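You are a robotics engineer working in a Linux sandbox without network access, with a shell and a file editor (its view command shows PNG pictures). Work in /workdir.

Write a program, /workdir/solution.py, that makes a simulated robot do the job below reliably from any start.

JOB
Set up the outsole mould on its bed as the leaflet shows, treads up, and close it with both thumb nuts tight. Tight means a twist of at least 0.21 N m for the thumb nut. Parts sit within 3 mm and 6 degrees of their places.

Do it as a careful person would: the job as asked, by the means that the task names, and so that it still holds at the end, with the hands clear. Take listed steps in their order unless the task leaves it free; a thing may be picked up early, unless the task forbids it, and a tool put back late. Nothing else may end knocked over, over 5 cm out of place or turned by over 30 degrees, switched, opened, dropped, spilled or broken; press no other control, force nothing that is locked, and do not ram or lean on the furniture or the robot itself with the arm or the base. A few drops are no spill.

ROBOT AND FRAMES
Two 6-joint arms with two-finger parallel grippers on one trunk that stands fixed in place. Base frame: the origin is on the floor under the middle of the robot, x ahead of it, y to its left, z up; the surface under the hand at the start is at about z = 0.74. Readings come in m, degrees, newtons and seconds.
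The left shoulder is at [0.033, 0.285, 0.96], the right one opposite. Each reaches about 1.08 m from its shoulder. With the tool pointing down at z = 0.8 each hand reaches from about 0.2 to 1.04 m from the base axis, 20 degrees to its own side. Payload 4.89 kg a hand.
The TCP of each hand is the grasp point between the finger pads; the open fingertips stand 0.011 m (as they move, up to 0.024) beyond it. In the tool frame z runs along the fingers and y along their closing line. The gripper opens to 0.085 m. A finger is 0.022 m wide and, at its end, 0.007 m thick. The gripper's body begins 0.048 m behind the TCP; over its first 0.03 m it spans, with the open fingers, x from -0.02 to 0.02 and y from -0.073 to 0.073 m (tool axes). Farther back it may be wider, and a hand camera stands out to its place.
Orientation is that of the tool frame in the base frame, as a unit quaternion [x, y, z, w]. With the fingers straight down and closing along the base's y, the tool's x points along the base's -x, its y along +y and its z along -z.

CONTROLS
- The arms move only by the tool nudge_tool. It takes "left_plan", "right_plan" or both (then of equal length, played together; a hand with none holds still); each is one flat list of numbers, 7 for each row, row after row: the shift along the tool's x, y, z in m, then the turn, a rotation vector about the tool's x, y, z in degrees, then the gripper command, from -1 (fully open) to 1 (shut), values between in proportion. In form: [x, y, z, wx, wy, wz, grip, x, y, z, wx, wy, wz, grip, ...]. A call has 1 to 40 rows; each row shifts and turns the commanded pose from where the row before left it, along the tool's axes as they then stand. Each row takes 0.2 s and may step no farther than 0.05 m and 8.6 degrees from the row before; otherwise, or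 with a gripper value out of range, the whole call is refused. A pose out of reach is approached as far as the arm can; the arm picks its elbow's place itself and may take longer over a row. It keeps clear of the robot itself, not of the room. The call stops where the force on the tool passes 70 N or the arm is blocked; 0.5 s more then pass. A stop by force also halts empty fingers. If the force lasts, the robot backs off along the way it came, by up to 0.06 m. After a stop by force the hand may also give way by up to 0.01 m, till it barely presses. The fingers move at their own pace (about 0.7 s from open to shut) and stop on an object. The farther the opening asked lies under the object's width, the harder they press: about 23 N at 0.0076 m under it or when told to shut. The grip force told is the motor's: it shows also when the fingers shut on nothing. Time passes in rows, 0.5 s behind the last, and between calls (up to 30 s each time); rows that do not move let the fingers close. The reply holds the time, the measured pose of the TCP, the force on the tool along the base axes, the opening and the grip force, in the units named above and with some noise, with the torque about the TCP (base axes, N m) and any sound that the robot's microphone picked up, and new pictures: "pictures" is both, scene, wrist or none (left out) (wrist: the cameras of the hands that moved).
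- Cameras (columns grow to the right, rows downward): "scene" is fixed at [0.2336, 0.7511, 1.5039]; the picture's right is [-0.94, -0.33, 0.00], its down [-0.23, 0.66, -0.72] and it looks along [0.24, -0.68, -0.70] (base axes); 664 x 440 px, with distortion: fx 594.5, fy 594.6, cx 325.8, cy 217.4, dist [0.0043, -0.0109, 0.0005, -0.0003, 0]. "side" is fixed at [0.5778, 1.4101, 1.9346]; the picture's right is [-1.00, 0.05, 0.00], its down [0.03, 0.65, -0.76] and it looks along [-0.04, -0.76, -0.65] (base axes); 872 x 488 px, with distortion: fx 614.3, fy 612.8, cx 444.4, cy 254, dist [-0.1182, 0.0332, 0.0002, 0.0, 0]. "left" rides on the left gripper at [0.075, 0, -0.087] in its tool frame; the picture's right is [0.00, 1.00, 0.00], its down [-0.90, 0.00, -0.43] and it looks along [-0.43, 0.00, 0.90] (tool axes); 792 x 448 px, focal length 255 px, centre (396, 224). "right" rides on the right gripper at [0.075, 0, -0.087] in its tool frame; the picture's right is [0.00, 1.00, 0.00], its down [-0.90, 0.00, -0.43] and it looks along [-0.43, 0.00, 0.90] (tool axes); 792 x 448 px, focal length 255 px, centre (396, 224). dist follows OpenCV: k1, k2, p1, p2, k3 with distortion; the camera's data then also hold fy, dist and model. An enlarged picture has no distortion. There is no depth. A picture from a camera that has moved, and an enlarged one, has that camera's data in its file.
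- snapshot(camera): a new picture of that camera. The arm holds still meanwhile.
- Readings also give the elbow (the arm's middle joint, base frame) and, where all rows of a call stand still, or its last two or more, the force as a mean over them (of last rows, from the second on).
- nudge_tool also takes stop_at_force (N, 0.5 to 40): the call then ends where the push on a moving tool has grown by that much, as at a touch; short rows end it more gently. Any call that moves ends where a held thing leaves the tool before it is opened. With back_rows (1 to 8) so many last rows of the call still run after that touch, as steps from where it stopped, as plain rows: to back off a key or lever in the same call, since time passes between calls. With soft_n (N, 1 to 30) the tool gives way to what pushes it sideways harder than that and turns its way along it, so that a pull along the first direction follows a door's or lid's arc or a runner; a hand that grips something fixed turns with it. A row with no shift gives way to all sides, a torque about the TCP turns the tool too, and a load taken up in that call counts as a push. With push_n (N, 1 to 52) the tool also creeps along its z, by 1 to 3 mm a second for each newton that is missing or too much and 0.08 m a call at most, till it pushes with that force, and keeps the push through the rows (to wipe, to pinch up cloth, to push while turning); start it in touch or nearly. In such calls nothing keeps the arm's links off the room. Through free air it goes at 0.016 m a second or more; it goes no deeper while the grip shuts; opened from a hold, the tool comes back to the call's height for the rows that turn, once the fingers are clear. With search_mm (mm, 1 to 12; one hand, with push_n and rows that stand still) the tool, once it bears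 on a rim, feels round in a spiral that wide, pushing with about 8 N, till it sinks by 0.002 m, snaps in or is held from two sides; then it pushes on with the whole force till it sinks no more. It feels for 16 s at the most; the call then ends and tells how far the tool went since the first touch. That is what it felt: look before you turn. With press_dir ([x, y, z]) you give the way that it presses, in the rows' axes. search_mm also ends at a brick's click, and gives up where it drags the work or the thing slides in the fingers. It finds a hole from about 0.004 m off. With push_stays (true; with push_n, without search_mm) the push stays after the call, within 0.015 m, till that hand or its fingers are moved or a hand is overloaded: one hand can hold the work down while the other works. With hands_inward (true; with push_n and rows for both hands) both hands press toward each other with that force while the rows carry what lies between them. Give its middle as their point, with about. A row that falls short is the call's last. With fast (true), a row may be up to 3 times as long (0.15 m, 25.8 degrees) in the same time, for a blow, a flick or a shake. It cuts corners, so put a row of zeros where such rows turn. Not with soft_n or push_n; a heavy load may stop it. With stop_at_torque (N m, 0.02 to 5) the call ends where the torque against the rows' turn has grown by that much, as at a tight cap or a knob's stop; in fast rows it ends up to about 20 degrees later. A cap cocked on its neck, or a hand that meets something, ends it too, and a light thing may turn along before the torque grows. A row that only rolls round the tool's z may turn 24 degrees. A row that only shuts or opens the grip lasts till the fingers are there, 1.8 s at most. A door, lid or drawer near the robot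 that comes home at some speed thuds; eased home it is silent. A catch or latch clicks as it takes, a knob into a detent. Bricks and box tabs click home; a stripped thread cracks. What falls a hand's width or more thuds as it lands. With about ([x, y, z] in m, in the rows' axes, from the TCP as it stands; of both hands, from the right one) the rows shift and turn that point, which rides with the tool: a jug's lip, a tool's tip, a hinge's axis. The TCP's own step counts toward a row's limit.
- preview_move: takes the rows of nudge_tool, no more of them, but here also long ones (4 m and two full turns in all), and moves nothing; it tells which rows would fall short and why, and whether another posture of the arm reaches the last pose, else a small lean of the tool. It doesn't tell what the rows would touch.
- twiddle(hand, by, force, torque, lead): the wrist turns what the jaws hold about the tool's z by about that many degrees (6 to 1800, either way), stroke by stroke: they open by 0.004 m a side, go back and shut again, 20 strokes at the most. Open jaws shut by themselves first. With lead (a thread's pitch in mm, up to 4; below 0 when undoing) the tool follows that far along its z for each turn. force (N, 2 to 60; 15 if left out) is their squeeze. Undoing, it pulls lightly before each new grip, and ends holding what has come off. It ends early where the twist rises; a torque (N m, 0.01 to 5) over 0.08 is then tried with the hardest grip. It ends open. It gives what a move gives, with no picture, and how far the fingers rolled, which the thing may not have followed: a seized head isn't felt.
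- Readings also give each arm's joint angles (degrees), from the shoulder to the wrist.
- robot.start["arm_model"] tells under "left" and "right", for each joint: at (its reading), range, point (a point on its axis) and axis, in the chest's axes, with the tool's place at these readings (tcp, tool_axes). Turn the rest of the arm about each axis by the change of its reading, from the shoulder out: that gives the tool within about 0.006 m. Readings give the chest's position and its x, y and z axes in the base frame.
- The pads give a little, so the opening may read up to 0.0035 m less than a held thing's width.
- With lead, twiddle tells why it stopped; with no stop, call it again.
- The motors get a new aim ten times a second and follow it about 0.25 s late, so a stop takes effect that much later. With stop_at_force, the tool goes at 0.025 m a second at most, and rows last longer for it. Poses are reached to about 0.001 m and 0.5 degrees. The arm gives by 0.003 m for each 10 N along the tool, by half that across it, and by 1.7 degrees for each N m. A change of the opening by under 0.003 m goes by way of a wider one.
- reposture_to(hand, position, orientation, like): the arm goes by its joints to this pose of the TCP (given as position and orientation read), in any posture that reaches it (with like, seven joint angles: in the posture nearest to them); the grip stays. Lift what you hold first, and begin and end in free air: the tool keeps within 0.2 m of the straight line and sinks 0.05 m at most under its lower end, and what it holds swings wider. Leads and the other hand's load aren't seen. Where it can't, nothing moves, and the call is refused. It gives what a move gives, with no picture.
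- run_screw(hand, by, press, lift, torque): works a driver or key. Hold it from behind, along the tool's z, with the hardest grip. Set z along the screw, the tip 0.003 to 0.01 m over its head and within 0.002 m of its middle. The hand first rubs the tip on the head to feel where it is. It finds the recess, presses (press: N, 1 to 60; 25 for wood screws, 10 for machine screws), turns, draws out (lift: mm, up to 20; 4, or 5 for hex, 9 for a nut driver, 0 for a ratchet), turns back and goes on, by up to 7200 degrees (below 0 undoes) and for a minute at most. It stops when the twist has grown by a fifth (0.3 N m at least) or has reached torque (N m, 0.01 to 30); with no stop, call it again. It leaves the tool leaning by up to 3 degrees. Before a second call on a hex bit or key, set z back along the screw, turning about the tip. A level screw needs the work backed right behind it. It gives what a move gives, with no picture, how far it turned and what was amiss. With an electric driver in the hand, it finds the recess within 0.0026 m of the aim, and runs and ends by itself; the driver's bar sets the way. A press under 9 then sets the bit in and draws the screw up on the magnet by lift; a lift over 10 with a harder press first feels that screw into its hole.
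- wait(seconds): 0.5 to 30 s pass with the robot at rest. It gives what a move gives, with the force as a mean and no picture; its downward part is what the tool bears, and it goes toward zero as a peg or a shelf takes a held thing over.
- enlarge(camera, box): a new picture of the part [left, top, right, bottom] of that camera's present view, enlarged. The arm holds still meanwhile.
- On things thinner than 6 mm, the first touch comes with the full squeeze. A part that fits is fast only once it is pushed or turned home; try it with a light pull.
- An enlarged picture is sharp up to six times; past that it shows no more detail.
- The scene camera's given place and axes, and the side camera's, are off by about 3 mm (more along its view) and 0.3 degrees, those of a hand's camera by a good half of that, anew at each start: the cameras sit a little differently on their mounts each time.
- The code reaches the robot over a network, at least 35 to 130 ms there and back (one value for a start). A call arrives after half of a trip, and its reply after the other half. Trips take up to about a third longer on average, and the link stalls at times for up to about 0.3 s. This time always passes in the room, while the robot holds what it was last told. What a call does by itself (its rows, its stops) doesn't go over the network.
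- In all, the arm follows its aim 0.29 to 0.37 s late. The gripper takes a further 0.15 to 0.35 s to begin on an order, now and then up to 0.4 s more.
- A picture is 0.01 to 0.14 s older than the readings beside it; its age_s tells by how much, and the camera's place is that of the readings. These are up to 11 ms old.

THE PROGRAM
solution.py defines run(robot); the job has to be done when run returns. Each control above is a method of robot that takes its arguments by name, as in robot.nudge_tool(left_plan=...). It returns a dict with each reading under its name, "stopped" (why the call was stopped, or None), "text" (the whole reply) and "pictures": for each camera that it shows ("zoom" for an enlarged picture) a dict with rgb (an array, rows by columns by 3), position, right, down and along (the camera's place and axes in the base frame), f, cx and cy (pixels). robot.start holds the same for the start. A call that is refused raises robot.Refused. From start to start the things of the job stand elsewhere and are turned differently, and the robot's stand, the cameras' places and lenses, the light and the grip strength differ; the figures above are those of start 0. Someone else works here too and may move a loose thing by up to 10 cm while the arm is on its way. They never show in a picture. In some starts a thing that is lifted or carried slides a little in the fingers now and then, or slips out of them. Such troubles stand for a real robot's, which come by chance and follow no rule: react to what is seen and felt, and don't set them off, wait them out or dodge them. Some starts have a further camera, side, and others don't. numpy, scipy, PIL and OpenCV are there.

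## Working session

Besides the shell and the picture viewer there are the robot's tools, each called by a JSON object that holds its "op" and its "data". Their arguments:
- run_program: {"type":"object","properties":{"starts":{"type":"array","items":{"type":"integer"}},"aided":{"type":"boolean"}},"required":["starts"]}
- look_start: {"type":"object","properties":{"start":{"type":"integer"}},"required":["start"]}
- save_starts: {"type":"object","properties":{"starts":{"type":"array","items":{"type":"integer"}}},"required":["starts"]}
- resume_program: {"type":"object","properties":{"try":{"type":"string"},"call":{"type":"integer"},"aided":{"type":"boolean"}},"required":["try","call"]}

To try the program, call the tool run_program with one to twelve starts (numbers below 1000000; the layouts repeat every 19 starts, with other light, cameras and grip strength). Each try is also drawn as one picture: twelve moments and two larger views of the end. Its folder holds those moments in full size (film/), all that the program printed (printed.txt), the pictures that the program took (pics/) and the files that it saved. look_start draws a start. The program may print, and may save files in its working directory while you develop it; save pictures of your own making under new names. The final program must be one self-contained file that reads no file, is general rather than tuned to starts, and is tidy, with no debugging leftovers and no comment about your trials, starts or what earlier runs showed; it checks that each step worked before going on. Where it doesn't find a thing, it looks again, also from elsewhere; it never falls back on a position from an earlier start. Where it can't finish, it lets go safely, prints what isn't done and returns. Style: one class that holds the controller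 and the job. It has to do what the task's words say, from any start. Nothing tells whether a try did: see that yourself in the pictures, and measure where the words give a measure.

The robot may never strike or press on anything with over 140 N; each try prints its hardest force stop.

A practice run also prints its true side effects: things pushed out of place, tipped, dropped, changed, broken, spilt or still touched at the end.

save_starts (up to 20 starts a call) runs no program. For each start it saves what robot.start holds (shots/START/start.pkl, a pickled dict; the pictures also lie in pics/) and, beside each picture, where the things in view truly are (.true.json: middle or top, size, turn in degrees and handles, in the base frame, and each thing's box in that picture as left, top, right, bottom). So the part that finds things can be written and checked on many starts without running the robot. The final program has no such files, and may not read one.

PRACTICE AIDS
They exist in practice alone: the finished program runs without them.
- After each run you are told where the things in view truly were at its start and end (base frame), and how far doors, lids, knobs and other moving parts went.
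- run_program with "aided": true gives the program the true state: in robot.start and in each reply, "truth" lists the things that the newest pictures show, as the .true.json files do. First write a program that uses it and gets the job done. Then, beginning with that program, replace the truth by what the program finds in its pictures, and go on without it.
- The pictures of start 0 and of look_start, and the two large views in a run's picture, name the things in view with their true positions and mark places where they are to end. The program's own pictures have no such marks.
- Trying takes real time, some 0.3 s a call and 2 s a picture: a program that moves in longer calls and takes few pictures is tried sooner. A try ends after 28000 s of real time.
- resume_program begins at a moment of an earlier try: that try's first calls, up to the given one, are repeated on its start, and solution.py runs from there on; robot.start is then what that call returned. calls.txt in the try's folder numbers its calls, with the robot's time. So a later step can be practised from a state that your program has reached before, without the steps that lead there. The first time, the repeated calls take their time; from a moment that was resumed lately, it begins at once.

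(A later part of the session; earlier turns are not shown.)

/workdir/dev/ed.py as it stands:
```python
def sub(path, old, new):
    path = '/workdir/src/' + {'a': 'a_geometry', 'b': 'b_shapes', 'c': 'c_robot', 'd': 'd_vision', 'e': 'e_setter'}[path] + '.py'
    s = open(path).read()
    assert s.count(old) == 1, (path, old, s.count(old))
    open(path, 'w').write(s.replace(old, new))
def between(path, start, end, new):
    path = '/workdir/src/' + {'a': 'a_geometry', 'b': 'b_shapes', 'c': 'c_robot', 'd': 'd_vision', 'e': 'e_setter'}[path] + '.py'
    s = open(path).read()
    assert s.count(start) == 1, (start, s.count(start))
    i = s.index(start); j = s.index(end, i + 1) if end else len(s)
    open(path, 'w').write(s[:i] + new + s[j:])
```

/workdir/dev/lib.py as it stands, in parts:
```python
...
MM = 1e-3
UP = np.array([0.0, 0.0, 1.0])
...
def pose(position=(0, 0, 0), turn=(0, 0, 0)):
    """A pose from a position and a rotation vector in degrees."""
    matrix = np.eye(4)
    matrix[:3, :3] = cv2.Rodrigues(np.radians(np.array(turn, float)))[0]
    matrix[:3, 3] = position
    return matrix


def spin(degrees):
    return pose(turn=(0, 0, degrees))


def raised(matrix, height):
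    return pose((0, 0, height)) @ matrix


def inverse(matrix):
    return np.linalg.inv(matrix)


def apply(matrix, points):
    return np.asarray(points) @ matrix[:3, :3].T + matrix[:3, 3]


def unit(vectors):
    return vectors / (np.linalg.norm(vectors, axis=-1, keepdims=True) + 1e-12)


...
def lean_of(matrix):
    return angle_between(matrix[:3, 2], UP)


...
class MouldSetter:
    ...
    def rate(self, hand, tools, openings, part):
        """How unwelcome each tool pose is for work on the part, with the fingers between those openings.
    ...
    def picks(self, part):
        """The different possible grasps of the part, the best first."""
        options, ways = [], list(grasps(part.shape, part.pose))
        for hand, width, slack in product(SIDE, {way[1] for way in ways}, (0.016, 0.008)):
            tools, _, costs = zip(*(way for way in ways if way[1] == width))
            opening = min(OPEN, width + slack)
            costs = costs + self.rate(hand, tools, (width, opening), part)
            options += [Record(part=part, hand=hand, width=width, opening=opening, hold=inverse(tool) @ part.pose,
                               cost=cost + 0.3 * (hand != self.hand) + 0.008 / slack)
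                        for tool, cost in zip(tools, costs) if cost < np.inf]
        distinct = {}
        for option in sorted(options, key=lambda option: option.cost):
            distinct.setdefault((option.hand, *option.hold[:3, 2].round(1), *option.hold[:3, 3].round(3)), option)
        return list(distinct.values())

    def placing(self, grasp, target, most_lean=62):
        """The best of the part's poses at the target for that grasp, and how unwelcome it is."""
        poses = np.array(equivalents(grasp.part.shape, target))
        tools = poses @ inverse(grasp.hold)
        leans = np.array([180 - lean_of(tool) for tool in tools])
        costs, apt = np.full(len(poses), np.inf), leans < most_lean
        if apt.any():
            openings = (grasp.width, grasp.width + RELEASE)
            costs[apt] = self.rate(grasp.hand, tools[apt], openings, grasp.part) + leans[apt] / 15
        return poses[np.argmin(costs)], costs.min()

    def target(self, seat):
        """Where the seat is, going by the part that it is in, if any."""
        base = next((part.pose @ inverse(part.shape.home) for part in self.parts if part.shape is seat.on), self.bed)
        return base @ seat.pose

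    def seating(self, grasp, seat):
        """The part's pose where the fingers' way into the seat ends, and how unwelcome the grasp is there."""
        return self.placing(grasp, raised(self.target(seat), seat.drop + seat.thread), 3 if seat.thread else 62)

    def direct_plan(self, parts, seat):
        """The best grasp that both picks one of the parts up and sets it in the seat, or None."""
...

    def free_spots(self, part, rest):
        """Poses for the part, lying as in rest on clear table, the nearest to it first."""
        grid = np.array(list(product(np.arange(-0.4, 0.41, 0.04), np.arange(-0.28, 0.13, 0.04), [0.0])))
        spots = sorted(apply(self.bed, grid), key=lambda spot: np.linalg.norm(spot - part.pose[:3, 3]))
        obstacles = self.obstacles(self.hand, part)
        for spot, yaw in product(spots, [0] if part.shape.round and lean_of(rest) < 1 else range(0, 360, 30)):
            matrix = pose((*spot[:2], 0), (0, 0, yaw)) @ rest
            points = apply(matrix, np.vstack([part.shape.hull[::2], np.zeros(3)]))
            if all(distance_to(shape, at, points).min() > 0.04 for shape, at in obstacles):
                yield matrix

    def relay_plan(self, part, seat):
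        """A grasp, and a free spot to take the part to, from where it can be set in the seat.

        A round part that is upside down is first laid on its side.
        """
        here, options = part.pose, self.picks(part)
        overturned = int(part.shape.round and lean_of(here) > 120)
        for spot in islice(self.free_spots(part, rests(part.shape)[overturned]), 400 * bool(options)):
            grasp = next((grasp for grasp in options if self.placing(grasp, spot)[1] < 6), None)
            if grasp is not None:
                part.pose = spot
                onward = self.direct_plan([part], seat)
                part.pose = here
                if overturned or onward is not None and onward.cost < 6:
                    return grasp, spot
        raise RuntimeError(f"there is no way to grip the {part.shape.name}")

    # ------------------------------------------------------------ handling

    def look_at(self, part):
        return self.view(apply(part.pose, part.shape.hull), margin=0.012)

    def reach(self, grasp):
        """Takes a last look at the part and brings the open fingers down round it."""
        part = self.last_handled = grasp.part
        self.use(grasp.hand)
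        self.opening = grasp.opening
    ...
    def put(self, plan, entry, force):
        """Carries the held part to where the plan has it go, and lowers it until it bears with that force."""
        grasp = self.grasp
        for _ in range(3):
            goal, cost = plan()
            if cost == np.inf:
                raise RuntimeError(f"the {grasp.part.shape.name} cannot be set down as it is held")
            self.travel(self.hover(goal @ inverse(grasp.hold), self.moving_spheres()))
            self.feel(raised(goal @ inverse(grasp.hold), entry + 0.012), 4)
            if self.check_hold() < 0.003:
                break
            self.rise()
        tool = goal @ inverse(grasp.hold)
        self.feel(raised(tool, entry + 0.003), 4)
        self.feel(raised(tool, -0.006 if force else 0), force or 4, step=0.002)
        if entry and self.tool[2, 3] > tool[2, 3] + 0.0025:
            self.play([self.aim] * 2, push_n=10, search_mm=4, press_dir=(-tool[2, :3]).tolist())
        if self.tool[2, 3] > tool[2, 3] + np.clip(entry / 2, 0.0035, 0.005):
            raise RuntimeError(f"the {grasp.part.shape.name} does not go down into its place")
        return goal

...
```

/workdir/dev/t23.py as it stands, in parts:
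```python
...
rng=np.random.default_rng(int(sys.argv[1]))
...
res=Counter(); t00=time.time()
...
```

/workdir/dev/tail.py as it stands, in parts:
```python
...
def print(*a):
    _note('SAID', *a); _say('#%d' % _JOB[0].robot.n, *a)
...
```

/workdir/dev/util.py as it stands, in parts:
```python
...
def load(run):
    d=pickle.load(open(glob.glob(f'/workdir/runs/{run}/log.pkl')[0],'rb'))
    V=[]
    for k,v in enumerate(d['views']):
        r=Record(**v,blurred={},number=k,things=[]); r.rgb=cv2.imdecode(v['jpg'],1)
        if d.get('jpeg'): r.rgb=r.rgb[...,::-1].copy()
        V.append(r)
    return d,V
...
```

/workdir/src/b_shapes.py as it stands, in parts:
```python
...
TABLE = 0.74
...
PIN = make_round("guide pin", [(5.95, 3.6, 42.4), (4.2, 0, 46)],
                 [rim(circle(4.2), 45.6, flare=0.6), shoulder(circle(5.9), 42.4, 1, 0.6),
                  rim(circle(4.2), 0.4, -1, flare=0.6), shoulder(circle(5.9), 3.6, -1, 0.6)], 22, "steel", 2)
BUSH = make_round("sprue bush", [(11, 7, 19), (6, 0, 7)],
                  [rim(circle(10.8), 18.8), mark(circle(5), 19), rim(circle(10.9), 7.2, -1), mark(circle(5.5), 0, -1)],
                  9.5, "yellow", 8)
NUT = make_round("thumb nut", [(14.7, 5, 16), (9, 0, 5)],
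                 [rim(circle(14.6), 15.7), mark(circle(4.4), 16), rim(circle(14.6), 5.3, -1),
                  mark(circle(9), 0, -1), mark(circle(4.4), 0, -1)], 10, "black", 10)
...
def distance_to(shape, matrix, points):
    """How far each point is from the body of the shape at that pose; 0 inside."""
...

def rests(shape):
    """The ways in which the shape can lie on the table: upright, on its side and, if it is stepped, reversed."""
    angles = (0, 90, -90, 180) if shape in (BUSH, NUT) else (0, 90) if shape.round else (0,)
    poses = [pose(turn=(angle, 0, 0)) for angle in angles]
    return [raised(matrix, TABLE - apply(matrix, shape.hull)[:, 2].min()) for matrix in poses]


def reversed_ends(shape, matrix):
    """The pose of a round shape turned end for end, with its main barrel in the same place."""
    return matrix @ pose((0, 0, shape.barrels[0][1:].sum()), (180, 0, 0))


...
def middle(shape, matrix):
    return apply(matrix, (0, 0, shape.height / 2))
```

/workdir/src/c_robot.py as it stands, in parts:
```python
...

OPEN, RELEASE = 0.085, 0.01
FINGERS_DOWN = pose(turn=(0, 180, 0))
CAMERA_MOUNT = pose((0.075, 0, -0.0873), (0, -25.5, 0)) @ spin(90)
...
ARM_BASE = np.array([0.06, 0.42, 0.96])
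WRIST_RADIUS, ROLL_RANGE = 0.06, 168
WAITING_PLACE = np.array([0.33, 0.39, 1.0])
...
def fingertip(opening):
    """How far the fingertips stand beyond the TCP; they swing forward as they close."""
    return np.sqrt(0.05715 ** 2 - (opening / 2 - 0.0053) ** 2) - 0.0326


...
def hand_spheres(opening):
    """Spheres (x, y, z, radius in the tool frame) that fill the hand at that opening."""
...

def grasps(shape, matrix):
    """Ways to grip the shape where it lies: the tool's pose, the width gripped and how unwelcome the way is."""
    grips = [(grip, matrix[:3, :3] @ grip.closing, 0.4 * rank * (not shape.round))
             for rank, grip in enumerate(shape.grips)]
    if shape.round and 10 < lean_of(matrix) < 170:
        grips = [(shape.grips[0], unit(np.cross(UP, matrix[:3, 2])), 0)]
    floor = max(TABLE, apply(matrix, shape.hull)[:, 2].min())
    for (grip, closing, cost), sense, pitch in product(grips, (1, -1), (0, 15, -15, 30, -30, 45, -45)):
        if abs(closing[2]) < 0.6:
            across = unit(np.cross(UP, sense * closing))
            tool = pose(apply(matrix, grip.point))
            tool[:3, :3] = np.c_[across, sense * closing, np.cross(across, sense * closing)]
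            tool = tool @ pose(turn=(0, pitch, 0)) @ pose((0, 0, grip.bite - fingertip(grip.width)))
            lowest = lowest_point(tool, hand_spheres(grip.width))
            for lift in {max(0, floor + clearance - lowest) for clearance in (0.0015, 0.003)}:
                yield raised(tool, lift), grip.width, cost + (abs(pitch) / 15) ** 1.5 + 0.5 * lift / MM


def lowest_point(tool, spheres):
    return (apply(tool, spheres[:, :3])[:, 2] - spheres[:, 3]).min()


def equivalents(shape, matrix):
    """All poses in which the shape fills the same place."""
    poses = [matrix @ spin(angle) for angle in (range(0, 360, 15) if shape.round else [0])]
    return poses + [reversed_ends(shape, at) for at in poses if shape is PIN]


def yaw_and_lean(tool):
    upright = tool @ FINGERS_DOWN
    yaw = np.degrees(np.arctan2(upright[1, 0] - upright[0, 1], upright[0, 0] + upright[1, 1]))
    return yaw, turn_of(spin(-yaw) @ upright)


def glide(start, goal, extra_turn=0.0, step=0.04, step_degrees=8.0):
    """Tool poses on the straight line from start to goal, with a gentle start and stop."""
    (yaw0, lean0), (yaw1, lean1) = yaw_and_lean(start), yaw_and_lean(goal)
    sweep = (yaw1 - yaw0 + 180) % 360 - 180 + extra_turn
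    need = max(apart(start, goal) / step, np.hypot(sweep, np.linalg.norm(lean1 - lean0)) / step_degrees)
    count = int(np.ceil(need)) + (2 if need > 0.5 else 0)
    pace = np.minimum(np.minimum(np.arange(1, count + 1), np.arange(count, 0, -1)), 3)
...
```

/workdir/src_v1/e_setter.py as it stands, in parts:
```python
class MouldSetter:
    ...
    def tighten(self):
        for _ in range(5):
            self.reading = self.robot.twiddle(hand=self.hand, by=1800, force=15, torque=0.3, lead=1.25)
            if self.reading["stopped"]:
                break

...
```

```bash
cd /workdir; cat dev/tail.py dev/mk.sh dev/ed.py dev/util.py dev/t23.py
```

```text
# ---- development logging
import pickle as _pk, time as _time, traceback as _tb
np.set_printoptions(precision=2, suppress=True, linewidth=200)
_LOG, _STATES = [], []
_say = print
_file = open('log.txt', 'w')
_depth = [0]
def _note(*a):
    _say(' ' * _depth[0], *a, sep=' ', file=_file, flush=True)
def print(*a):
    _note('SAID', *a); _say('#%d' % _JOB[0].robot.n, *a)
_JOB = []
def _fmt(a):
    if isinstance(a, np.ndarray) and a.shape == (4, 4):
        return '<%s %s>' % (np.round(a[:3, 3] * 1e3, 1), np.round(turn_of(a), 1) if a[2, 2] > -0.3 else np.round(np.r_[yaw_and_lean(a)[0], yaw_and_lean(a)[1][:2]], 1))
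    if isinstance(a, Record) and hasattr(a, 'shape'):
        return a.shape.name + (_fmt(a.pose) if hasattr(a, 'pose') else '')
    if isinstance(a, Record) and hasattr(a, 'solids'):
        return a.name
    if isinstance(a, Record) and hasattr(a, 'rgb'):
        return 'view%d' % a.number
    if isinstance(a, Record):
        return '{' + ' '.join(k + '=' + _fmt(v) for k, v in vars(a).items() if k not in ('opening', 'origin')) + '}'
    if isinstance(a, (list, tuple)):
        return '[' + ', '.join(_fmt(x) for x in a[:3]) + (' ...%d' % len(a) if len(a) > 3 else '') + ']'
    if isinstance(a, float):
        return '%.4f' % a
    if isinstance(a, np.ndarray) and a.size > 8:
        return 'array'
    if callable(a):
        return 'f'
    return str(a)
_TRUTH = []
class _Spy:
    def __init__(s, robot):
        s.robot, s.start, s.Refused, s.n = robot, robot.start, robot.Refused, 0
    def __getattr__(s, name):
        def call(**kw):
            s.n += 1
            r = getattr(s.robot, name)(**kw)
            j = _JOB[0]; h = j.hand
            if name not in ('enlarge', 'snapshot'):
                extra = {k: v for k, v in kw.items() if not k.endswith('_plan') and k not in ('hand', 'press_dir')}
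                rows = len(kw.get(h + '_plan', [])) // 7
                t = pose(r[h + '_position']); t[:3, :3] = Rotation.from_quat(r[h + '_orientation']).as_matrix()
                _note('#%d t=%.0f %s %s %d %s -> %s w=%.1f g=%.0f F=%s T=%s %s' % (s.n, r['time_s'], name[:5], h[0], rows, extra or '', _fmt(t), r[h + '_width'] * 1e3, r[h + '_gripper_force'], r.get(h + '_mean force', r[h + '_contact_force']), r[h + '_torque'], (r['stopped'] or '').replace('; the commanded pose is now the measured one', '')[:200]))
                lines = [l for l in r['text'].split('\n') if l and not l.startswith(('left_', 'right_', 'chest', 'time_s', 'stopped'))]
                if lines:
                    _note('   TEXT', lines)
            if r.get('truth'):
                _TRUTH[:] = [r['truth']]
            return r
        return call
_SCORES = []
_agreement = agreement
def agreement(views, shape, matrix):
    a = _agreement(views, shape, matrix)
    _SCORES.append((a, matrix))
    return a
def _wrap(name):
    f = getattr(MouldSetter, name)
    def g(self, *a, **k):
        if name in ('fill', 'tighten', 'survey'):
            _STATES.append(dict(call=self.robot.n, step=name, hand=self.hand, bed=self.bed, mounts=self.mounts, last=None if self.last_handled is None else (self.last_handled.shape.name, self.last_handled.pose),
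                                parts=[(p.shape.name, p.pose, next((i for i, s in enumerate(SEATS) if s is p.seat), None)) for p in self.parts]))
        _note(name, *[_fmt(x) for x in a], *['%s=%s' % (n, _fmt(v)) for n, v in k.items()])
        _depth[0] += 1
        t = _time.process_time(); n = len(_SCORES)
        before = self.grasp.hold if self.grasp else None
        try:
            r = f(self, *a, **k)
        finally:
            _depth[0] -= 1
            if name == 'check_hold' and self.grasp:
                _note('HOLD', self.grasp.part.shape.name, np.array([s[0] for s in _SCORES[n:]][:1] + [max(s[0] for s in _SCORES[n:])]), (self.grasp.hold - before)[:3, 3] * 1e3, turn_of(self.grasp.hold @ inverse(before)))
            if name == 'reach' and _SCORES[n:]:
                _note('SEEN', a[0].part.shape.name, '%.2f' % _SCORES[-1][0], _fmt(_SCORES[-1][1]))
            if name == 'sits' and _SCORES[n:]:
                e = inverse(self.target(a[1])) @ _SCORES[-1][1]
                _note('SITS', a[0].shape.name, '%.2f' % _SCORES[-1][0], e[:3, 3] * 1e3, turn_of(e))
            if name == 'survey':
                for p in self.parts:
                    if p.seat is None: _note('  PART', _fmt(p))
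        if r is not None or _time.process_time() - t > 2:
            _note('=', name, _fmt(r), '(%.1fs)' % (_time.process_time() - t) if _time.process_time() - t > 2 else '')
        return r
    setattr(MouldSetter, name, g)
_QUIET = set('play obstacles room moving_spheres inward route view view_from among_things measure seating is_filled tool travel use withdraw set_opening feel hover rate missing is_vacant placing target picks free_spots look_at rise look_round'.split())
for _n, _f in list(vars(MouldSetter).items()):
    if callable(_f) and not _n.startswith('_') and _n not in _QUIET:
        _wrap(_n)
_view = MouldSetter.view
def _v(self, *a, **k):
    _TRUTH[:] = []
    v = _view(self, *a, **k)
    v.number = len(_LOG)
    import inspect
    _LOG.append(dict(jpg=cv2.imencode('.jpg', v.rgb[..., ::-1], [cv2.IMWRITE_JPEG_QUALITY, 95, cv2.IMWRITE_JPEG_SAMPLING_FACTOR, cv2.IMWRITE_JPEG_SAMPLING_FACTOR_444])[1], f=v.f, centre=v.centre, hand=v.hand, tool=v.tool, camera=v.camera, opening=v.opening,
                     call=self.robot.n, by=[fr.function for fr in inspect.stack(0)[1:16] if fr.function != 'g'], bed=self.bed, truth=list(_TRUTH),
                     parts=[(p.shape.name, p.pose) for p in self.parts], held=(self.grasp.part.shape.name, self.grasp.hold) if self.grasp else None))
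    _note('#%d view%d' % (self.robot.n, v.number))
    return v
MouldSetter.view = _v
_init = MouldSetter.__init__
def _i(self, robot):
    _JOB[:] = [self]
    _init(self, robot)
MouldSetter.__init__ = _i
_run = run
def run(robot):
    try:
        _run(_Spy(robot))
    except Exception:
        _note(_tb.format_exc()); _say(_tb.format_exc()[-600:])
    j = _JOB[0]
    _note('bed', _fmt(j.bed), {h: _fmt(inverse(CAMERA_MOUNT) @ m) for h, m in j.mounts.items()})
    _pk.dump(dict(views=_LOG, states=_STATES, bed=j.bed, mounts=j.mounts, jpeg=True, parts=[(p.shape.name, p.pose) for p in j.parts]), open('log.pkl', 'wb'))
#!/bin/bash
cd /workdir && cat src/[a-z]_*.py > dev/lib.py
if [ "$1" = final ]; then cp dev/lib.py solution.py; else cat dev/lib.py dev/tail.py "$@" > solution.py; fi
python3 -c "import ast;ast.parse(open('/workdir/solution.py').read())"
def sub(path, old, new):
    path = '/workdir/src/' + {'a': 'a_geometry', 'b': 'b_shapes', 'c': 'c_robot', 'd': 'd_vision', 'e': 'e_setter'}[path] + '.py'
    s = open(path).read()
    assert s.count(old) == 1, (path, old, s.count(old))
    open(path, 'w').write(s.replace(old, new))
def between(path, start, end, new):
    path = '/workdir/src/' + {'a': 'a_geometry', 'b': 'b_shapes', 'c': 'c_robot', 'd': 'd_vision', 'e': 'e_setter'}[path] + '.py'
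    s = open(path).read()
    assert s.count(start) == 1, (start, s.count(start))
    i = s.index(start); j = s.index(end, i + 1) if end else len(s)
    open(path, 'w').write(s[:i] + new + s[j:])
from lib import *
import pickle, time, json, glob
def mkview(p, tool=None, opening=0.085, err=np.eye(4)):
    cam=np.eye(4); cam[:3,:3]=np.c_[p['right'],p['down'],p['along']]; cam[:3,3]=p['position']
    u,_,vt=np.linalg.svd(cam[:3,:3]); cam[:3,:3]=u@vt
    t=cam@inverse(CAMERA_MOUNT)
    if tool is not None: t[:3,3]=tool
    return Record(rgb=p['rgb'],f=p['f'],centre=np.array([p['cx'],p['cy']])-0.5,camera=t@CAMERA_MOUNT@err,tool=t,opening=opening,blurred={})
def truth(s):
    T={}
    for f in sorted(glob.glob(f'/workdir/shots/{s}/pics/*.true.json')):
        for t in json.load(open(f))['things']: T[(t['name'],tuple(t['centre']))]=t
    return list(T.values())
def yaw(m): return np.degrees(np.arctan2(m[1,0],m[0,0]))
def draw(view, items, scale=1, reach=1.5e-3):
    im=cv2.resize(view.rgb[...,::-1].copy(),None,fx=scale,fy=scale,interpolation=cv2.INTER_CUBIC)
    for shape,m in items:
        p,a,o,sh=find_edges(view,shape,m,reach)
        for q,oo in zip(project(view,p),o):
            c=(0,0,255) if not np.isfinite(oo) else (0,255,0) if abs(oo)<0.6e-3 else (0,255,255)
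            cv2.circle(im,tuple(np.round((q+0.5)*scale-0.5).astype(int)),1,c,-1)
    return im
def load(run):
    d=pickle.load(open(glob.glob(f'/workdir/runs/{run}/log.pkl')[0],'rb'))
    V=[]
    for k,v in enumerate(d['views']):
        r=Record(**v,blurred={},number=k,things=[]); r.rgb=cv2.imdecode(v['jpg'],1)
        if d.get('jpeg'): r.rgb=r.rgb[...,::-1].copy()
        V.append(r)
    return d,V
def sheet(ims,cols,name='/tmp/a.png',scale=1):
    ims=[cv2.resize(i,(int(792*scale),int(448*scale)),interpolation=cv2.INTER_AREA) for i in ims]
    while len(ims)%cols: ims.append(ims[0]*0)
    cv2.imwrite(name,np.vstack([np.hstack(ims[i:i+cols]) for i in range(0,len(ims),cols)]))
np.set_printoptions(precision=2,suppress=True,linewidth=200)
RUNS=['007_start%d'%s for s in (1,5,10,17)]+['008_start%d'%s for s in (0,2,3,4,6,7,8,9,11,12,13,14)]
TN={'heel insert':'heel tread insert','arch insert':'arch tread insert','toe insert':'toe tread insert','blue side ring':'side ring','yellow side ring':'side ring','lid':'mould lid'}
SH={s.shape.name:s.shape for s in SEATS}
class R0:
    Refused=Exception
    start=pickle.load(open('/workdir/shots/0/start.pkl','rb'))

def restore(state):
    j=MouldSetter(R0); j.bed=state['bed']; j.mounts=state['mounts']; j.hand=state['hand']
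    j.parts=[Record(shape=SH[n],pose=p,seat=None if i is None else SEATS[i]) for n,p,i in state['parts']]
    if state['last']: j.last_handled=Record(shape=SH[state['last'][0]],pose=state['last'][1],seat=None)
    return j

def things(v):
    if not v.truth: return []
    T=v.truth[0]; return T['things'] if isinstance(T,dict) else T
def true_of(v,name,near):
    c=[t for t in things(v) if t['name']==TN.get(name,name)]
    return min(c,key=lambda t:np.linalg.norm(np.array(t['centre'])-near)) if c else None
R13=['013_start%d'%s for s in (1,2,4,7,10,13,15,17)]
def case(f):
    c=pickle.load(open(f,'rb'))
    for v in c['survey']+c['hunt']: v.rgb=cv2.imdecode(v.jpg,1)[...,::-1].copy(); v.blurred={}; v.things=[]
    return restore(c['state']),SH[c['name']],c['truth'],c['survey'],c['hunt']
"""dry run of fetch for fallen parts with a perfect robot"""
from util import *
import sys,os
rng=np.random.default_rng(int(sys.argv[1]))
if not os.path.exists('/tmp/states.pkl'):
    S=[]
    for run in R13:
        d=pickle.load(open(f'/workdir/runs/{run}/log.pkl','rb')); S+=[(run,s) for s in d['states'] if s['step']=='fill' and len(s['parts'])==14]
    pickle.dump(S,open('/tmp/states.pkl','wb'))
S=pickle.load(open('/tmp/states.pkl','rb'))
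class Dry(MouldSetter):
    @property
    def tool(s): return getattr(s,'_t',{}).get(s.hand,tool_pose(WAITING_PLACE*(1,SIDE[s.hand],1)))
    @property
    def width(s): return s.grasp.width if s.grasp else s._w if s.opening==0 else s.opening
    def play(s,path,**o):
        s._t[s.hand]=s.aim=path[-1]
        if s.grasp: s.grasp.part.pose=s.aim@s.grasp.hold
        return True
    def feel(s,goal,force,step=0.005): return s.play([raised(goal,0.006) if step<0.003 and force!=4 else goal])
    def look_at(s,p): return None
    def is_still_there(s,p,v): return True
    def check_hold(s): return 0
    def pick(s,g): s._w=g.width-0.001; s.n+=1; s.leans.append(round(180-lean_of(g.part.pose@inverse(g.hold)))); super().pick(g)
    def twist(s,*a,**k): s.release()
res=Counter(); t00=time.time()
while time.time()-t00<float(sys.argv[2]):
    run,s=S[rng.integers(len(S))]
    j=restore(s); j.__class__=Dry; j._t={}; j.aim=j.tool; j.n=0; j.leans=[]
    seat=next(x for x in SEATS if not j.is_filled(x)); sh=seat.shape
    if not sh.round and rng.random()<0.7: continue
    part=next(p for p in j.parts if p.shape is sh and p.seat is None)
    if lean_of(part.pose)>2: continue
    t=rng.random()*1.1; spot=part.pose[:3,3]*(1-t)+j.target(seat)[:3,3]*t+rng.normal(0,0.03,3); spot[2]=0
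    R=rests(sh); k=rng.integers(len(R))
    m=pose(spot,(0,0,rng.uniform(0,360)))@R[k]
    if sh is BUTTON and rng.random()<0.4: m=reversed_ends(sh,m)
    if np.abs(apply(inverse(j.bed),spot)[0])>0.53: continue
    th=j.obstacles('left',part); m2=settled(sh,m,th)
    if angle_between(m2[:3,2],m[:3,2])>(1 if sh.round else 20): continue
    part.pose=m2; m0=m2; kind='%s %d %s'%(sh.name,round(lean_of(m)),'table' if apply(m2,sh.hull)[:,2].min()<0.743 else 'on')
    t0=time.time()
    try: j.fetch([part],seat); out='ok'
    except RuntimeError as e: out=str(e)
    res[kind,out=='ok']+=1
    if out!='ok' or time.time()-t0>15: print(kind,run[4:],s['call'],np.round(apply(inverse(j.bed),middle(sh,m0))*1e3),(inverse(j.bed)@m0)[:2,2],out,j.leans,'%.0fs'%(time.time()-t0),flush=True)
for k in sorted({k for k,_ in res}): print('SUM',k,res[k,True],res[k,False])
```

```bash
cd /workdir/dev; cp -r ../src ../src_v3; ls /tmp/states.pkl /tmp/cases | head -5; cat > /tmp/e1.py <<'EOF'
from ed import *
between('b', 'def rests(shape):', 'def reversed_ends', '''def resting(shape, tilt):
    """The pose of the shape on the table at the origin, tipped by that angle."""
    matrix = pose(turn=(tilt, 0, 0))
    return raised(matrix, TABLE - apply(matrix, shape.hull)[:, 2].min())


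def rests(shape):
    """The ways in which the shape can lie on the table: upright, on its side and, if it is stepped, reversed."""
    tilts = (0, 90, -90, 180) if shape in (BUSH, NUT) else (0, 90) if shape.round else (0,)
    return [resting(shape, tilt) for tilt in tilts]


''')
between('c', 'def grasps(shape, matrix):', 'def lowest_point', '''def grasps(shape, matrix):
    """Ways to grip the shape where it lies: the tool's pose, the width gripped and how unwelcome the way is."""
    if shape.round and lean_of(matrix) > 10:
        yield from corner_grasps(shape, matrix)
    matrix = reversed_ends(shape, matrix) if shape.round and lean_of(matrix) > 170 else matrix
    grips = [(grip, matrix[:3, :3] @ grip.closing, 0.4 * rank * (not shape.round))
             for rank, grip in enumerate(shape.grips)]
    if shape.round and lean_of(matrix) > 10:
        grips = [(shape.grips[0], unit(np.cross(UP, matrix[:3, 2])), 0)]
    floor = max(TABLE, apply(matrix, shape.hull)[:, 2].min())
    for (grip, closing, cost), sense, pitch in product(grips, (1, -1), (0, 15, -15, 30, -30, 45, -45)):
        if abs(closing[2]) < 0.6:
            across = unit(np.cross(UP, sense * closing))
            tool = frame_at(apply(matrix, grip.point), sense * closing, np.cross(across, sense * closing))
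            tool = tool @ pose(turn=(0, pitch, 0)) @ pose((0, 0, grip.bite - fingertip(grip.width)))
            lowest = lowest_point(tool, hand_spheres(grip.width))
            for lift in {max(0, floor + clearance - lowest) for clearance in (0.0015, 0.003)}:
                yield raised(tool, lift), grip.width, cost + (abs(pitch) / 15) ** 1.5 + 0.5 * lift / MM


def corner_grasps(shape, matrix):
    """Diagonal grasps on a round part that has tipped over. The fingers stay clear of the table both when the part
    lies on its side and when it stands on the far end, so they can give it a quarter turn."""
    radius, width = shape.barrels[0][0], shape.grips[0].width
    if lean_of(matrix) > 170:
        ends = equivalents(shape, matrix @ pose((0, 0, shape.height), (180, 0, 0)))
    else:
        ends = [matrix, reversed_ends(shape, matrix)][:1 + (shape is PIN)]
        ends = [frame_at(end[:3, 3], unit(np.cross(end[:3, 2], UP)), end[:3, 2]) for end in ends]
    tip = pose((FINGER_CORNER - radius, 0, max(FINGER_CORNER, shape.height - 0.02)), (0, -135, 0))
    for end, roll in product(ends, (0, 180)):
        yield end @ tip @ spin(roll) @ pose((0, 0, -fingertip(width))), width, 2.0


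def frame_at(point, y_axis, z_axis):
    matrix = pose(point)
    matrix[:3, :3] = np.c_[np.cross(y_axis, z_axis), y_axis, z_axis]
    return matrix


''')
sub('c', 'OPEN, RELEASE = 0.085, 0.01\n', 'OPEN, RELEASE, FINGER_CORNER = 0.085, 0.01, 0.0093\n')
between('e', '    def free_spots(self, part, rest):', '    # ------------------------------------------------------------ handling', '''    def free_spots(self, part, rest):
        """Poses for the part, lying as in rest on clear table, the nearest to it first."""
        grid = np.array(list(product(np.arange(-0.4, 0.41, 0.04), np.arange(-0.28, 0.13, 0.04), [0.0])))
        spots = sorted(apply(self.bed, grid), key=lambda spot: np.linalg.norm(spot - part.pose[:3, 3]))
        obstacles = self.obstacles(self.hand, part)
        for spot, yaw in product(spots, [0] if part.shape.round and abs(rest[2, 2]) > 0.99 else range(0, 360, 30)):
            matrix = pose((*spot[:2], 0), (0, 0, yaw)) @ rest
            points = apply(matrix, np.vstack([part.shape.hull[::2], np.zeros(3)]))
            if all(distance_to(shape, at, points).min() > 0.04 for shape, at in obstacles):
                yield matrix

    def leads_on(self, part, spot, tilt, seat):
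        """Whether the part, lying at the spot with that tilt, can go to the seat or be righted a quarter turn."""
        here, part.pose = part.pose, spot
        if tilt:
            nearer = pose((*spot[:2, 3], 0)) @ resting(part.shape, tilt - 90)
            goals = [nearer @ pose(turn=nearer[2, :3] * yaw) for yaw in (range(0, 360, 45) if tilt > 90 else [0])]
            possible = any(self.placing(grasp, goal)[1] < 6 for grasp in self.picks(part) for goal in goals)
        else:
            onward = self.direct_plan([part], seat)
            possible = onward is not None and onward.cost < 6
        part.pose = here
        return possible

    def relay_plan(self, part, seat):
        """A grasp, and a free spot to take the part to, that bring it nearer to being set in the seat."""
        options = self.picks(part)
        for tilt in (0, 90, 180)[:1 + 2 * part.shape.round]:
            rest = resting(part.shape, tilt)
            apt = [grasp for grasp in options if leanings(grasp, rest)[1].min() < MOST_LEAN][:24]
            for spot in islice(self.free_spots(part, rest), 300 * bool(apt)):
                grasp = next((grasp for grasp in apt if self.placing(grasp, spot)[1] < 6), None)
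                if grasp is not None and self.leads_on(part, spot, tilt, seat):
                    return grasp, spot
        raise RuntimeError(f"there is no way to grip the {part.shape.name}")

''')
between('e', '    def placing(self, grasp, target', '    def target(self, seat)', '''    def placing(self, grasp, target, most_lean=MOST_LEAN):
        """The best of the part's poses at the target for that grasp, and how unwelcome it is."""
        poses, leans = leanings(grasp, target)
        costs, apt = np.full(len(poses), np.inf), leans < most_lean
        if apt.any():
            tools, openings = poses[apt] @ inverse(grasp.hold), (grasp.width, grasp.width + RELEASE)
            costs[apt] = self.rate(grasp.hand, tools, openings, grasp.part) + leans[apt] / 15
        return poses[np.argmin(costs)], costs.min()

''')
sub('e', '''        return self.placing(grasp, raised(self.target(seat), seat.drop + seat.thread), 3 if seat.thread else 62)''',
'''        end = raised(self.target(seat), seat.drop + seat.thread)
        return self.placing(grasp, end, 3 if seat.thread else MOST_LEAN)''')
sub('c', '''def yaw_and_lean(tool):''', '''def leanings(grasp, matrix):
    """The equivalent poses of a gripped part, and how far the fingers lean from the vertical in each."""
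    poses = np.array(equivalents(grasp.part.shape, matrix))
    return poses, np.degrees(np.arccos(np.clip(-(poses @ inverse(grasp.hold))[:, 2, 2], -1, 1)))


def yaw_and_lean(tool):''')
sub('c', 'WRIST_RADIUS, ROLL_RANGE = 0.06, 168', 'WRIST_RADIUS, ROLL_RANGE, MOST_LEAN = 0.06, 168, 62')
sub('e', '''        for _ in range(3):
            grasp = self.direct_plan(loose, seat)''', '''        for _ in range(5):
            grasp = self.direct_plan(loose, seat)''')
EOF
python3 /tmp/e1.py 2>&1 || PYTHONPATH=. python3 /tmp/e1.py; ./mk.sh; sed -i 's/if not sh.round and rng.random()<0.7: continue/if not sh.round and rng.random()<0.9: continue/' t23.py; (timeout 400 python3 t23.py 1 240 > /tmp/o1.txt 2>&1 &) ; timeout 400 python3 t23.py 2 240 > /tmp/o2.txt 2>&1; sleep 20; cat /tmp/o1.txt /tmp/o2.txt
```

```text
/tmp/states.pkl

/tmp/cases:
013_start10_0244.pkl
013_start10_0427.pkl
Traceback (most recent call last):
  File "/tmp/e1.py", line 1, in <module>
    from ed import *
ModuleNotFoundError: No module named 'ed'
sprue bush 180 table start1 553 [293.  -6.  10.] [-0.  0.] there is no free way for the hand [45] 1s
thumb nut 90 on start17 622 [-149.    1.   48.] [-0.  1.] there is no way to grip the thumb nut [] 0s
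size button 90 table start10 174 [289. -34.   7.] [-0.97 -0.24] there is no free way for the hand [45] 1s
guide pin 90 on start10 289 [-130.   41.   30.] [-0.62  0.79] the guide pin could not be gripped in a useful way [45, 0, 0, 0, 0] 156s
guide pin 90 table start7 217 [ 188. -181.    6.] [-0.59 -0.81] there is no way to grip the guide pin [] 0s
thumb nut 90 table start4 271 [ 495. -102.   14.] [0.31 0.95] there is no way to grip the thumb nut [] 0s
size button 90 table start1 195 [451.  71.   7.] [-0.42  0.91] there is no way to grip the size button [] 0s
sprue bush 90 on start13 378 [ 86. -32.  62.] [ 0.91 -0.41] there is no way to grip the sprue bush [] 0s
thumb nut 180 on start7 360 [126.  35.  32.] [-0.  0.] there is no way to grip the thumb nut [] 2s
guide pin 90 on start15 593 [-118.  -11.   30.] [ 0.99 -0.11] there is no way to grip the guide pin [] 0s
guide pin 0 table start2 196 [152. -83.  23.] [ 0. -0.] there is no way to grip the guide pin [] 1s
thumb nut 90 table start17 729 [125. -95.  15.] [ 0.98 -0.19] there is no way to grip the thumb nut [] 0s
sprue bush 90 table start13 378 [297. -61.  11.] [-0.91  0.41] there is no free way for the hand [45] 1s
guide pin 90 on start2 196 [120.  16.  31.] [1.   0.08] there is no way to grip the guide pin [] 0s
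thumb nut 180 on start17 622 [-120.   45.   33.] [0. 0.] there is no way to grip the thumb nut [] 2s
guide pin 90 table start13 316 [  92. -102.    6.] [-0.35 -0.94] there is no way to grip the guide pin [] 0s
guide pin 90 table start17 170 [81. 96.  6.] [-0.98  0.19] there is no way to grip the guide pin [] 0s
guide pin 90 table start1 331 [200.  88.   6.] [ 0.05 -1.  ] there is no way to grip the guide pin [] 0s
sprue bush 90 table start1 553 [165. -12.  11.] [0.09 1.  ] there is no way to grip the sprue bush [] 0s
size button 90 on start1 295 [-15.  41.  32.] [-0.67 -0.74] there is no way to grip the size button [] 0s
thumb nut 90 table start10 405 [115. -87.  14.] [-0.52 -0.85] there is no way to grip the thumb nut [] 0s
guide pin 90 on start7 181 [-23. -40.  29.] [-1.    0.04] there is no way to grip the guide pin [] 0s
guide pin 90 on start10 192 [-107.   -1.   30.] [-0.66 -0.75] there is no way to grip the guide pin [] 0s
size button 90 table start7 151 [265. -56.   8.] [0.93 0.36] there is no free way for the hand [30] 1s
size button 90 on start4 111 [-3. 47. 32.] [ 0.58 -0.81] there is no way to grip the size button [] 0s
thumb nut 90 table start17 729 [191. -97.  15.] [-0.95  0.3 ] there is no free way for the hand [0] 3s
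guide pin 0 on start10 289 [-56. -20.  57.] [ 0. -0.] the guide pin could not be gripped in a useful way [0, 0, 0, 0, 0] 207s
SUM arch insert 0 on 2 0
SUM guide pin 0 on 15 1
SUM guide pin 0 table 13 1
SUM guide pin 90 on 7 3
SUM guide pin 90 table 8 3
SUM heel insert 0 on 2 0
SUM lid 0 on 1 0
SUM lid 0 table 1 0
SUM size button 0 table 3 0
SUM size button 180 on 1 0
SUM size button 180 table 1 0
SUM size button 90 on 6 2
SUM size button 90 table 7 1
SUM sprue bush 0 on 2 0
SUM sprue bush 0 table 2 0
SUM sprue bush 180 table 4 0
SUM sprue bush 90 on 2 0
SUM sprue bush 90 table 3 2
SUM thumb nut 0 on 2 0
SUM thumb nut 0 table 1 0
SUM thumb nut 180 on 1 1
SUM thumb nut 180 table 5 0
SUM thumb nut 90 on 2 0
SUM thumb nut 90 table 7 3
SUM toe insert 0 table 3 0
```

```bash
cd /workdir/dev; cat > /tmp/c.py <<'EOF'
from util import *
import os
for f in sorted(glob.glob('/tmp/cases/*')):
    c=pickle.load(open(f,'rb'))
    t=c['truth']; 
    if t is None: print(f,c['name'],None); continue
    print(os.path.basename(f),c['name'],np.round(apply(inverse(c['state']['bed']),np.array(t['centre']))*1e3),{k:v for k,v in t.items() if k in('turn','tilt','size','turn_deg','lean','up')})
print(t)
EOF
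PYTHONPATH=. python3 /tmp/c.py
```

```text
Traceback (most recent call last):
  File "/tmp/c.py", line 1, in <module>
    from util import *
  File "/workdir/dev/util.py", line 1, in <module>
    from lib import *
  File "/workdir/dev/lib.py", line 14, in <module>
    import cv2
ModuleNotFoundError: No module named 'cv2'
```

```bash
cd /workdir/dev; PYTHONPATH=.:$PYTHONPATH python3 /tmp/c.py
```

```text
Traceback (most recent call last):
  File "/tmp/c.py", line 7, in <module>
    print(os.path.basename(f),c['name'],np.round(apply(inverse(c['state']['bed']),np.array(t['centre']))*1e3),{k:v for k,v in t.items() if k in('turn','tilt','size','turn_deg','lean','up')})
                                                                                           ~^^^^^^^^^^
TypeError: list indices must be integers or slices, not str
```

```bash
cd /workdir/dev; cat mkcases.py; cat > /tmp/c.py <<'EOF'
from util import *
import os
for f in sorted(glob.glob('/tmp/cases/*')):
    c=pickle.load(open(f,'rb'))
    print(os.path.basename(f),c['name'])
    for t in c['truth']:
        if t.get('up',[0,0,1])[2]<0.98 or True:
            print('    ',np.round(apply(inverse(c['state']['bed']),np.array(t['centre']))*1e3),{k:v for k,v in t.items() if k not in('name','box','centre','handles')})
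EOF
PYTHONPATH=.:$PYTHONPATH python3 /tmp/c.py | cut -c1-200 | head -60
```

```text
from util import *
import sys,os
os.makedirs('/tmp/cases',exist_ok=True)
for run in sys.argv[1:]:
    d,V=load(run); S=d['states']
    for v in V: del v.rgb
    for i,s in enumerate(S):
        if s['step']=='survey' and i>0:
            end=S[i+1]['call'] if i+1<len(S) else 1e9
            vs=[v for v in V if s['call']<v.call<=end]
            name=s['last'][0]; sh=SH[name]
            T={}
            for v in vs:
                for t in things(v): T[(t['name'],tuple(np.round(np.array(t['centre'])*300)))]=t
            known=[(n,p,k) for n,p,k in s['parts'] if k is not None or any(np.linalg.norm(np.array(t['centre'])-middle(SH[n],p))<(0.004 if SH[n].round else 0.008) and t['name']==TN.get(n,n) and t['tilt']<3 for t in T.values())]
            # the last handled part is the one sought
            known=[(n,p,k) for n,p,k in known if not (n==name and k is None and apart(p,s['last'][1])<1e-6)]
            tr=[t for t in T.values() if t['name']==TN.get(name,name) and all(np.linalg.norm(np.array(t['centre'])-middle(SH[n],p))>0.008 for n,p,k in known if TN.get(n,n)==t['name'])]
            hv=[v for v in vs if 'hunt' in v.by[:4]]; sv=[v for v in vs if 'hunt' not in v.by[:4]]
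            if not hv: continue
            for v in vs: v.parts=None
            pickle.dump(dict(state={**s,'parts':known},name=name,truth=tr,survey=sv,hunt=hv),open('/tmp/cases/%s_%04d.pkl'%(run,s['call']),'wb'))
            print(run,s['call'],name,len(sv),len(hv),[(t['centre'],t['tilt']) for t in tr])
013_start10_0244.pkl guide pin
     [-78. -47.  36.] {'size': [0.012, 0.012, 0.046], 'yaw': 59.0, 'tilt': 0, 'foot_top_z': [0.753, 0.799]}
013_start10_0427.pkl thumb nut
     [107.  -9.  72.] {'size': [0.03, 0.029, 0.016], 'yaw': -123.0, 'tilt': 3, 'foot_top_z': [0.803, 0.821]}
013_start10_0501.pkl thumb nut
     [117.   4.  73.] {'size': [0.03, 0.029, 0.016], 'yaw': 150.0, 'tilt': 4, 'foot_top_z': [0.804, 0.822]}
013_start10_0683.pkl thumb nut
     [103.  -6.  71.] {'size': [0.03, 0.029, 0.016], 'yaw': -162.0, 'tilt': 3, 'foot_top_z': [0.802, 0.821]}
013_start10_0761.pkl thumb nut
     [104.  -2.  72.] {'size': [0.03, 0.029, 0.016], 'yaw': 127.0, 'tilt': 3, 'foot_top_z': [0.802, 0.821]}
013_start13_0270.pkl guide pin
     [ 79. -47.  36.] {'size': [0.012, 0.012, 0.046], 'yaw': 59.0, 'tilt': 0, 'foot_top_z': [0.753, 0.799]}
013_start15_0251.pkl guide pin
     [-86. -32.  31.] {'size': [0.012, 0.012, 0.046], 'yaw': 119.0, 'tilt': 90, 'foot_top_z': [0.764, 0.778]}
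013_start15_0338.pkl guide pin
     [-87. -29.  31.] {'size': [0.012, 0.012, 0.046], 'yaw': -56.0, 'tilt': 90, 'foot_top_z': [0.764, 0.778]}
     [338. 176.  23.] {'size': [0.012, 0.012, 0.046], 'yaw': -147.0, 'tilt': 0, 'foot_top_z': [0.74, 0.786]}
013_start15_0431.pkl guide pin
     [-85. -36.  38.] {'size': [0.012, 0.012, 0.046], 'yaw': -156.0, 'tilt': 47, 'foot_top_z': [0.758, 0.799]}
     [337. 170.  23.] {'size': [0.012, 0.012, 0.046], 'yaw': -147.0, 'tilt': 0, 'foot_top_z': [0.74, 0.786]}
013_start15_0520.pkl guide pin
     [-85. -36.  39.] {'size': [0.012, 0.012, 0.046], 'yaw': -120.0, 'tilt': 46, 'foot_top_z': [0.757, 0.8]}
     [338. 175.   6.] {'size': [0.012, 0.012, 0.046], 'yaw': -94.0, 'tilt': 90, 'foot_top_z': [0.738, 0.754]}
013_start15_0596.pkl guide pin
     [-85. -36.  39.] {'size': [0.012, 0.012, 0.046], 'yaw': -120.0, 'tilt': 46, 'foot_top_z': [0.757, 0.8]}
     [338. 175.   6.] {'size': [0.012, 0.012, 0.046], 'yaw': -94.0, 'tilt': 90, 'foot_top_z': [0.738, 0.754]}
013_start15_0671.pkl guide pin
     [-85. -36.  39.] {'size': [0.012, 0.012, 0.046], 'yaw': -120.0, 'tilt': 46, 'foot_top_z': [0.757, 0.8]}
     [338. 175.   6.] {'size': [0.012, 0.012, 0.046], 'yaw': -94.0, 'tilt': 90, 'foot_top_z': [0.738, 0.754]}
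013_start17_0205.pkl guide pin
     [  22. -100.    6.] {'size': [0.012, 0.012, 0.046], 'yaw': 107.0, 'tilt': 90, 'foot_top_z': [0.739, 0.753]}
013_start17_0252.pkl guide pin
     [  22. -100.    6.] {'size': [0.012, 0.012, 0.046], 'yaw': 107.0, 'tilt': 90, 'foot_top_z': [0.739, 0.753]}
013_start17_0299.pkl guide pin
     [  22. -100.    6.] {'size': [0.012, 0.012, 0.046], 'yaw': 107.0, 'tilt': 90, 'foot_top_z': [0.739, 0.753]}
013_start17_0346.pkl guide pin
     [  22. -100.    6.] {'size': [0.012, 0.012, 0.046], 'yaw': 107.0, 'tilt': 90, 'foot_top_z': [0.739, 0.753]}
013_start17_0474.pkl sprue bush
     [ 67. 109.   9.] {'size': [0.022, 0.022, 0.019], 'yaw': -20.0, 'tilt': 180, 'foot_top_z': [0.74, 0.759]}
013_start17_0529.pkl sprue bush
     [ 67. 110.   9.] {'size': [0.022, 0.022, 0.019], 'yaw': -20.0, 'tilt': 180, 'foot_top_z': [0.74, 0.759]}
013_start17_0629.pkl thumb nut
     [ 162. -116.    8.] {'size': [0.03, 0.029, 0.016], 'yaw': -110.0, 'tilt': 180, 'foot_top_z': [0.74, 0.756]}
013_start17_0748.pkl thumb nut
     [122.  -1.  73.] {'size': [0.03, 0.029, 0.016], 'yaw': 93.0, 'tilt': 178, 'foot_top_z': [0.805, 0.822]}
013_start17_0819.pkl thumb nut
     [118.   4.  73.] {'size': [0.03, 0.029, 0.016], 'yaw': 81.0, 'tilt': 177, 'foot_top_z': [0.804, 0.822]}
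013_start17_0882.pkl thumb nut
     [118.   4.  73.] {'size': [0.03, 0.029, 0.016], 'yaw': 81.0, 'tilt': 177, 'foot_top_z': [0.804, 0.822]}
013_start17_0960.pkl thumb nut
     [190.  46.  24.] {'size': [0.03, 0.029, 0.016], 'yaw': -143.0, 'tilt': 180, 'foot_top_z': [0.756, 0.772]}
013_start17_1007.pkl thumb nut
     [190.  46.  24.] {'size': [0.03, 0.029, 0.016], 'yaw': -143.0, 'tilt': 180, 'foot_top_z': [0.756, 0.772]}
013_start1_0670.pkl thumb nut
     [253.   9.  14.] {'size': [0.03, 0.029, 0.016], 'yaw': 79.0, 'tilt': 90, 'foot_top_z': [0.736, 0.773]}
013_start1_0743.pkl thumb nut
     [253.   9.  14.] {'size': [0.03, 0.029, 0.016], 'yaw': 79.0, 'tilt': 90, 'foot_top_z': [0.736, 0.773]}
013_start1_0810.pkl thumb nut
     [253.   9.  14.] {'size': [0.03, 0.029, 0.016], 'yaw': 79.0, 'tilt': 90, 'foot_top_z': [0.736, 0.773]}
013_start1_0883.pkl thumb nut
```

```bash
cd /workdir/dev; cat > /tmp/e1.py <<'EOF'
from ed import *
between('c', 'def grasps(shape, matrix):', 'def corner_grasps', '''def grasps(shape, matrix):
    """Ways to grip the shape where it lies: the tool's pose, the width gripped and how unwelcome the way is."""
    if shape.round and lean_of(matrix) > 10:
        yield from corner_grasps(shape, matrix)
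    matrix = reversed_ends(shape, matrix) if shape.round and lean_of(matrix) > 170 else matrix
    grips = [(apply(matrix, grip.point), matrix[:3, :3] @ grip.closing, grip.width, grip.bite,
              0.4 * rank * (not shape.round)) for rank, grip in enumerate(shape.grips)]
    if shape.round and lean_of(matrix) > 10:
        (point, _, width, bite, _), centre, axis = grips[0], middle(shape, matrix), matrix[:3, 2]
        points = [point, centre, 2 * centre - point] if shape is PIN else [point]
        grips = [(point, unit(np.cross(UP, axis)), width, bite, 0) for point in points]
        grips.append((centre, axis, shape.height, 0.005, 1))
    slants = [(pitch, 0) for pitch in (0, 15, -15, 30, -30, 45, -45)] + [(0, 0.006), (0, -0.006)] * shape.round
    floor = max(TABLE, apply(matrix, shape.hull)[:, 2].min())
    for (point, closing, width, bite, cost), sense, (pitch, aside) in product(grips, (1, -1), slants):
        if abs(closing[2]) < 0.6:
            tool = frame_at(point, sense * closing, np.cross(unit(np.cross(UP, closing)), closing))
            tool = tool @ pose(turn=(0, pitch, 0)) @ pose((aside, 0, bite - fingertip(width)))
            lowest = lowest_point(tool, hand_spheres(width))
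            for lift in {max(0, floor + clearance - lowest) for clearance in (0.0015, 0.003)}:
                yield raised(tool, lift), width, cost + (abs(pitch) / 15) ** 1.5 + 0.5 * (lift + abs(aside)) / MM


''')
sub('c', '0.06, 168, 62', '0.06, 168, 52')
sub('e', '(0.016, 0.008)):', '(0.016, 0.008, 0.005)):')
sub('e', '''        for tilt in (0, 90, 180)[:1 + 2 * part.shape.round]:''', '''        for tilt in range(0, int(lean_of(part.pose)) + 60 if part.shape.round else 1, 90):''')
sub('e', '300 * bool(apt)', '(240 if tilt == 90 else 60) * bool(apt)')
EOF
PYTHONPATH=.:$PYTHONPATH python3 /tmp/e1.py; ./mk.sh; python3 - <<'EOF'
import re
s=open('t23.py').read()
s=s.replace("    part=next(p for p in j.parts if p.shape is sh and p.seat is None)\n    if lean_of(part.pose)>2: continue","    part=next(p for p in j.parts if p.shape is sh and p.seat is None)\n    if any(lean_of(p.pose)>2 or p.seat is None and p.pose[2,3]>0.76 for p in j.parts): continue")
s=s.replace("    R=rests(sh); k=rng.integers(len(R))","    R=rests(sh); k=rng.integers(len(R))\n    if sh.round and k==0 and rng.random()<0.7: continue")
s=s.replace("    except RuntimeError as e: out=str(e)","    except RuntimeError as e:\n        out=str(e); nm='/tmp/fail_%s_%d.pkl'%(sys.argv[1],sum(res.values())); pickle.dump((s,m0),open(nm,'wb')); out+=' '+nm")
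open('t23.py','w').write(s)
EOF
(timeout 400 python3 t23.py 1 240 > /tmp/o1.txt 2>&1 &) ; timeout 400 python3 t23.py 2 240 > /tmp/o2.txt 2>&1; sleep 20; cat /tmp/o1.txt /tmp/o2.txt
```

```text
sprue bush 180 table start1 553 [293.  -6.  10.] [-0.  0.] there is no free way for the hand /tmp/fail_1_10.pkl [45] 2s
thumb nut 90 on start10 384 [111. -53.  41.] [0.78 0.62] there is no way to grip the thumb nut /tmp/fail_1_19.pkl [] 0s
sprue bush 90 table start1 553 [300. -13.  11.] [-0.52 -0.85] there is no free way for the hand /tmp/fail_1_83.pkl [45] 1s
sprue bush 90 table start1 553 [170.  19.  11.] [-0.41 -0.91] there is no way to grip the sprue bush /tmp/fail_1_84.pkl [] 0s
size button 90 table start10 174 [ 192. -162.    7.] [-0.19 -0.98] there is no free way for the hand /tmp/fail_1_106.pkl [45] 1s
sprue bush 180 table start13 378 [223. -45.   9.] [0. 0.] there is no free way for the hand /tmp/fail_1_122.pkl [45] 2s
thumb nut 180 on start17 622 [-120.   45.   33.] [0. 0.] there is no way to grip the thumb nut /tmp/fail_2_25.pkl [] 3s
guide pin 90 table start13 316 [  92. -102.    6.] [-0.35 -0.94] there is no way to grip the guide pin /tmp/fail_2_33.pkl [] 1s
thumb nut 180 on start10 405 [116.  35.  33.] [-0.  0.] there is no way to grip the thumb nut /tmp/fail_2_68.pkl [] 3s
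thumb nut 90 on start2 399 [71. 17. 66.] [ 0.45 -0.89] there is no free way for the hand /tmp/fail_2_83.pkl [45] 1s
sprue bush 90 table start13 378 [260. -60.  11.] [-0.81  0.58] there is no free way for the hand /tmp/fail_2_84.pkl [45] 1s
guide pin 0 on start10 289 [-56. -20.  57.] [ 0. -0.] there is no way to grip the guide pin /tmp/fail_2_87.pkl [] 32s
thumb nut 180 on start1 571 [ 1. 29. 60.] [-0.  0.] there is no way to grip the thumb nut /tmp/fail_2_89.pkl [] 3s
sprue bush 90 table start13 378 [311. -60.  11.] [-0.97 -0.26] there is no free way for the hand /tmp/fail_2_112.pkl [45] 1s
SUM arch insert 0 on 2 0
SUM arch insert 0 table 1 0
SUM guide pin 0 on 5 1
SUM guide pin 0 table 7 0
SUM guide pin 90 on 15 0
SUM guide pin 90 table 16 1
SUM heel insert 0 on 5 0
SUM lid 0 on 1 0
SUM lid 0 table 3 0
SUM size button 0 table 5 0
SUM size button 180 on 5 0
SUM size button 180 table 3 0
SUM size button 90 on 10 0
SUM size button 90 table 6 0
SUM sprue bush 0 table 3 0
SUM sprue bush 180 on 1 0
SUM sprue bush 180 table 3 0
SUM sprue bush 90 on 4 0
SUM sprue bush 90 table 3 2
SUM thumb nut 0 on 2 0
SUM thumb nut 180 on 2 3
SUM thumb nut 180 table 8 0
SUM thumb nut 90 on 5 1
SUM thumb nut 90 table 15 0
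SUM toe insert 0 table 3 0
```

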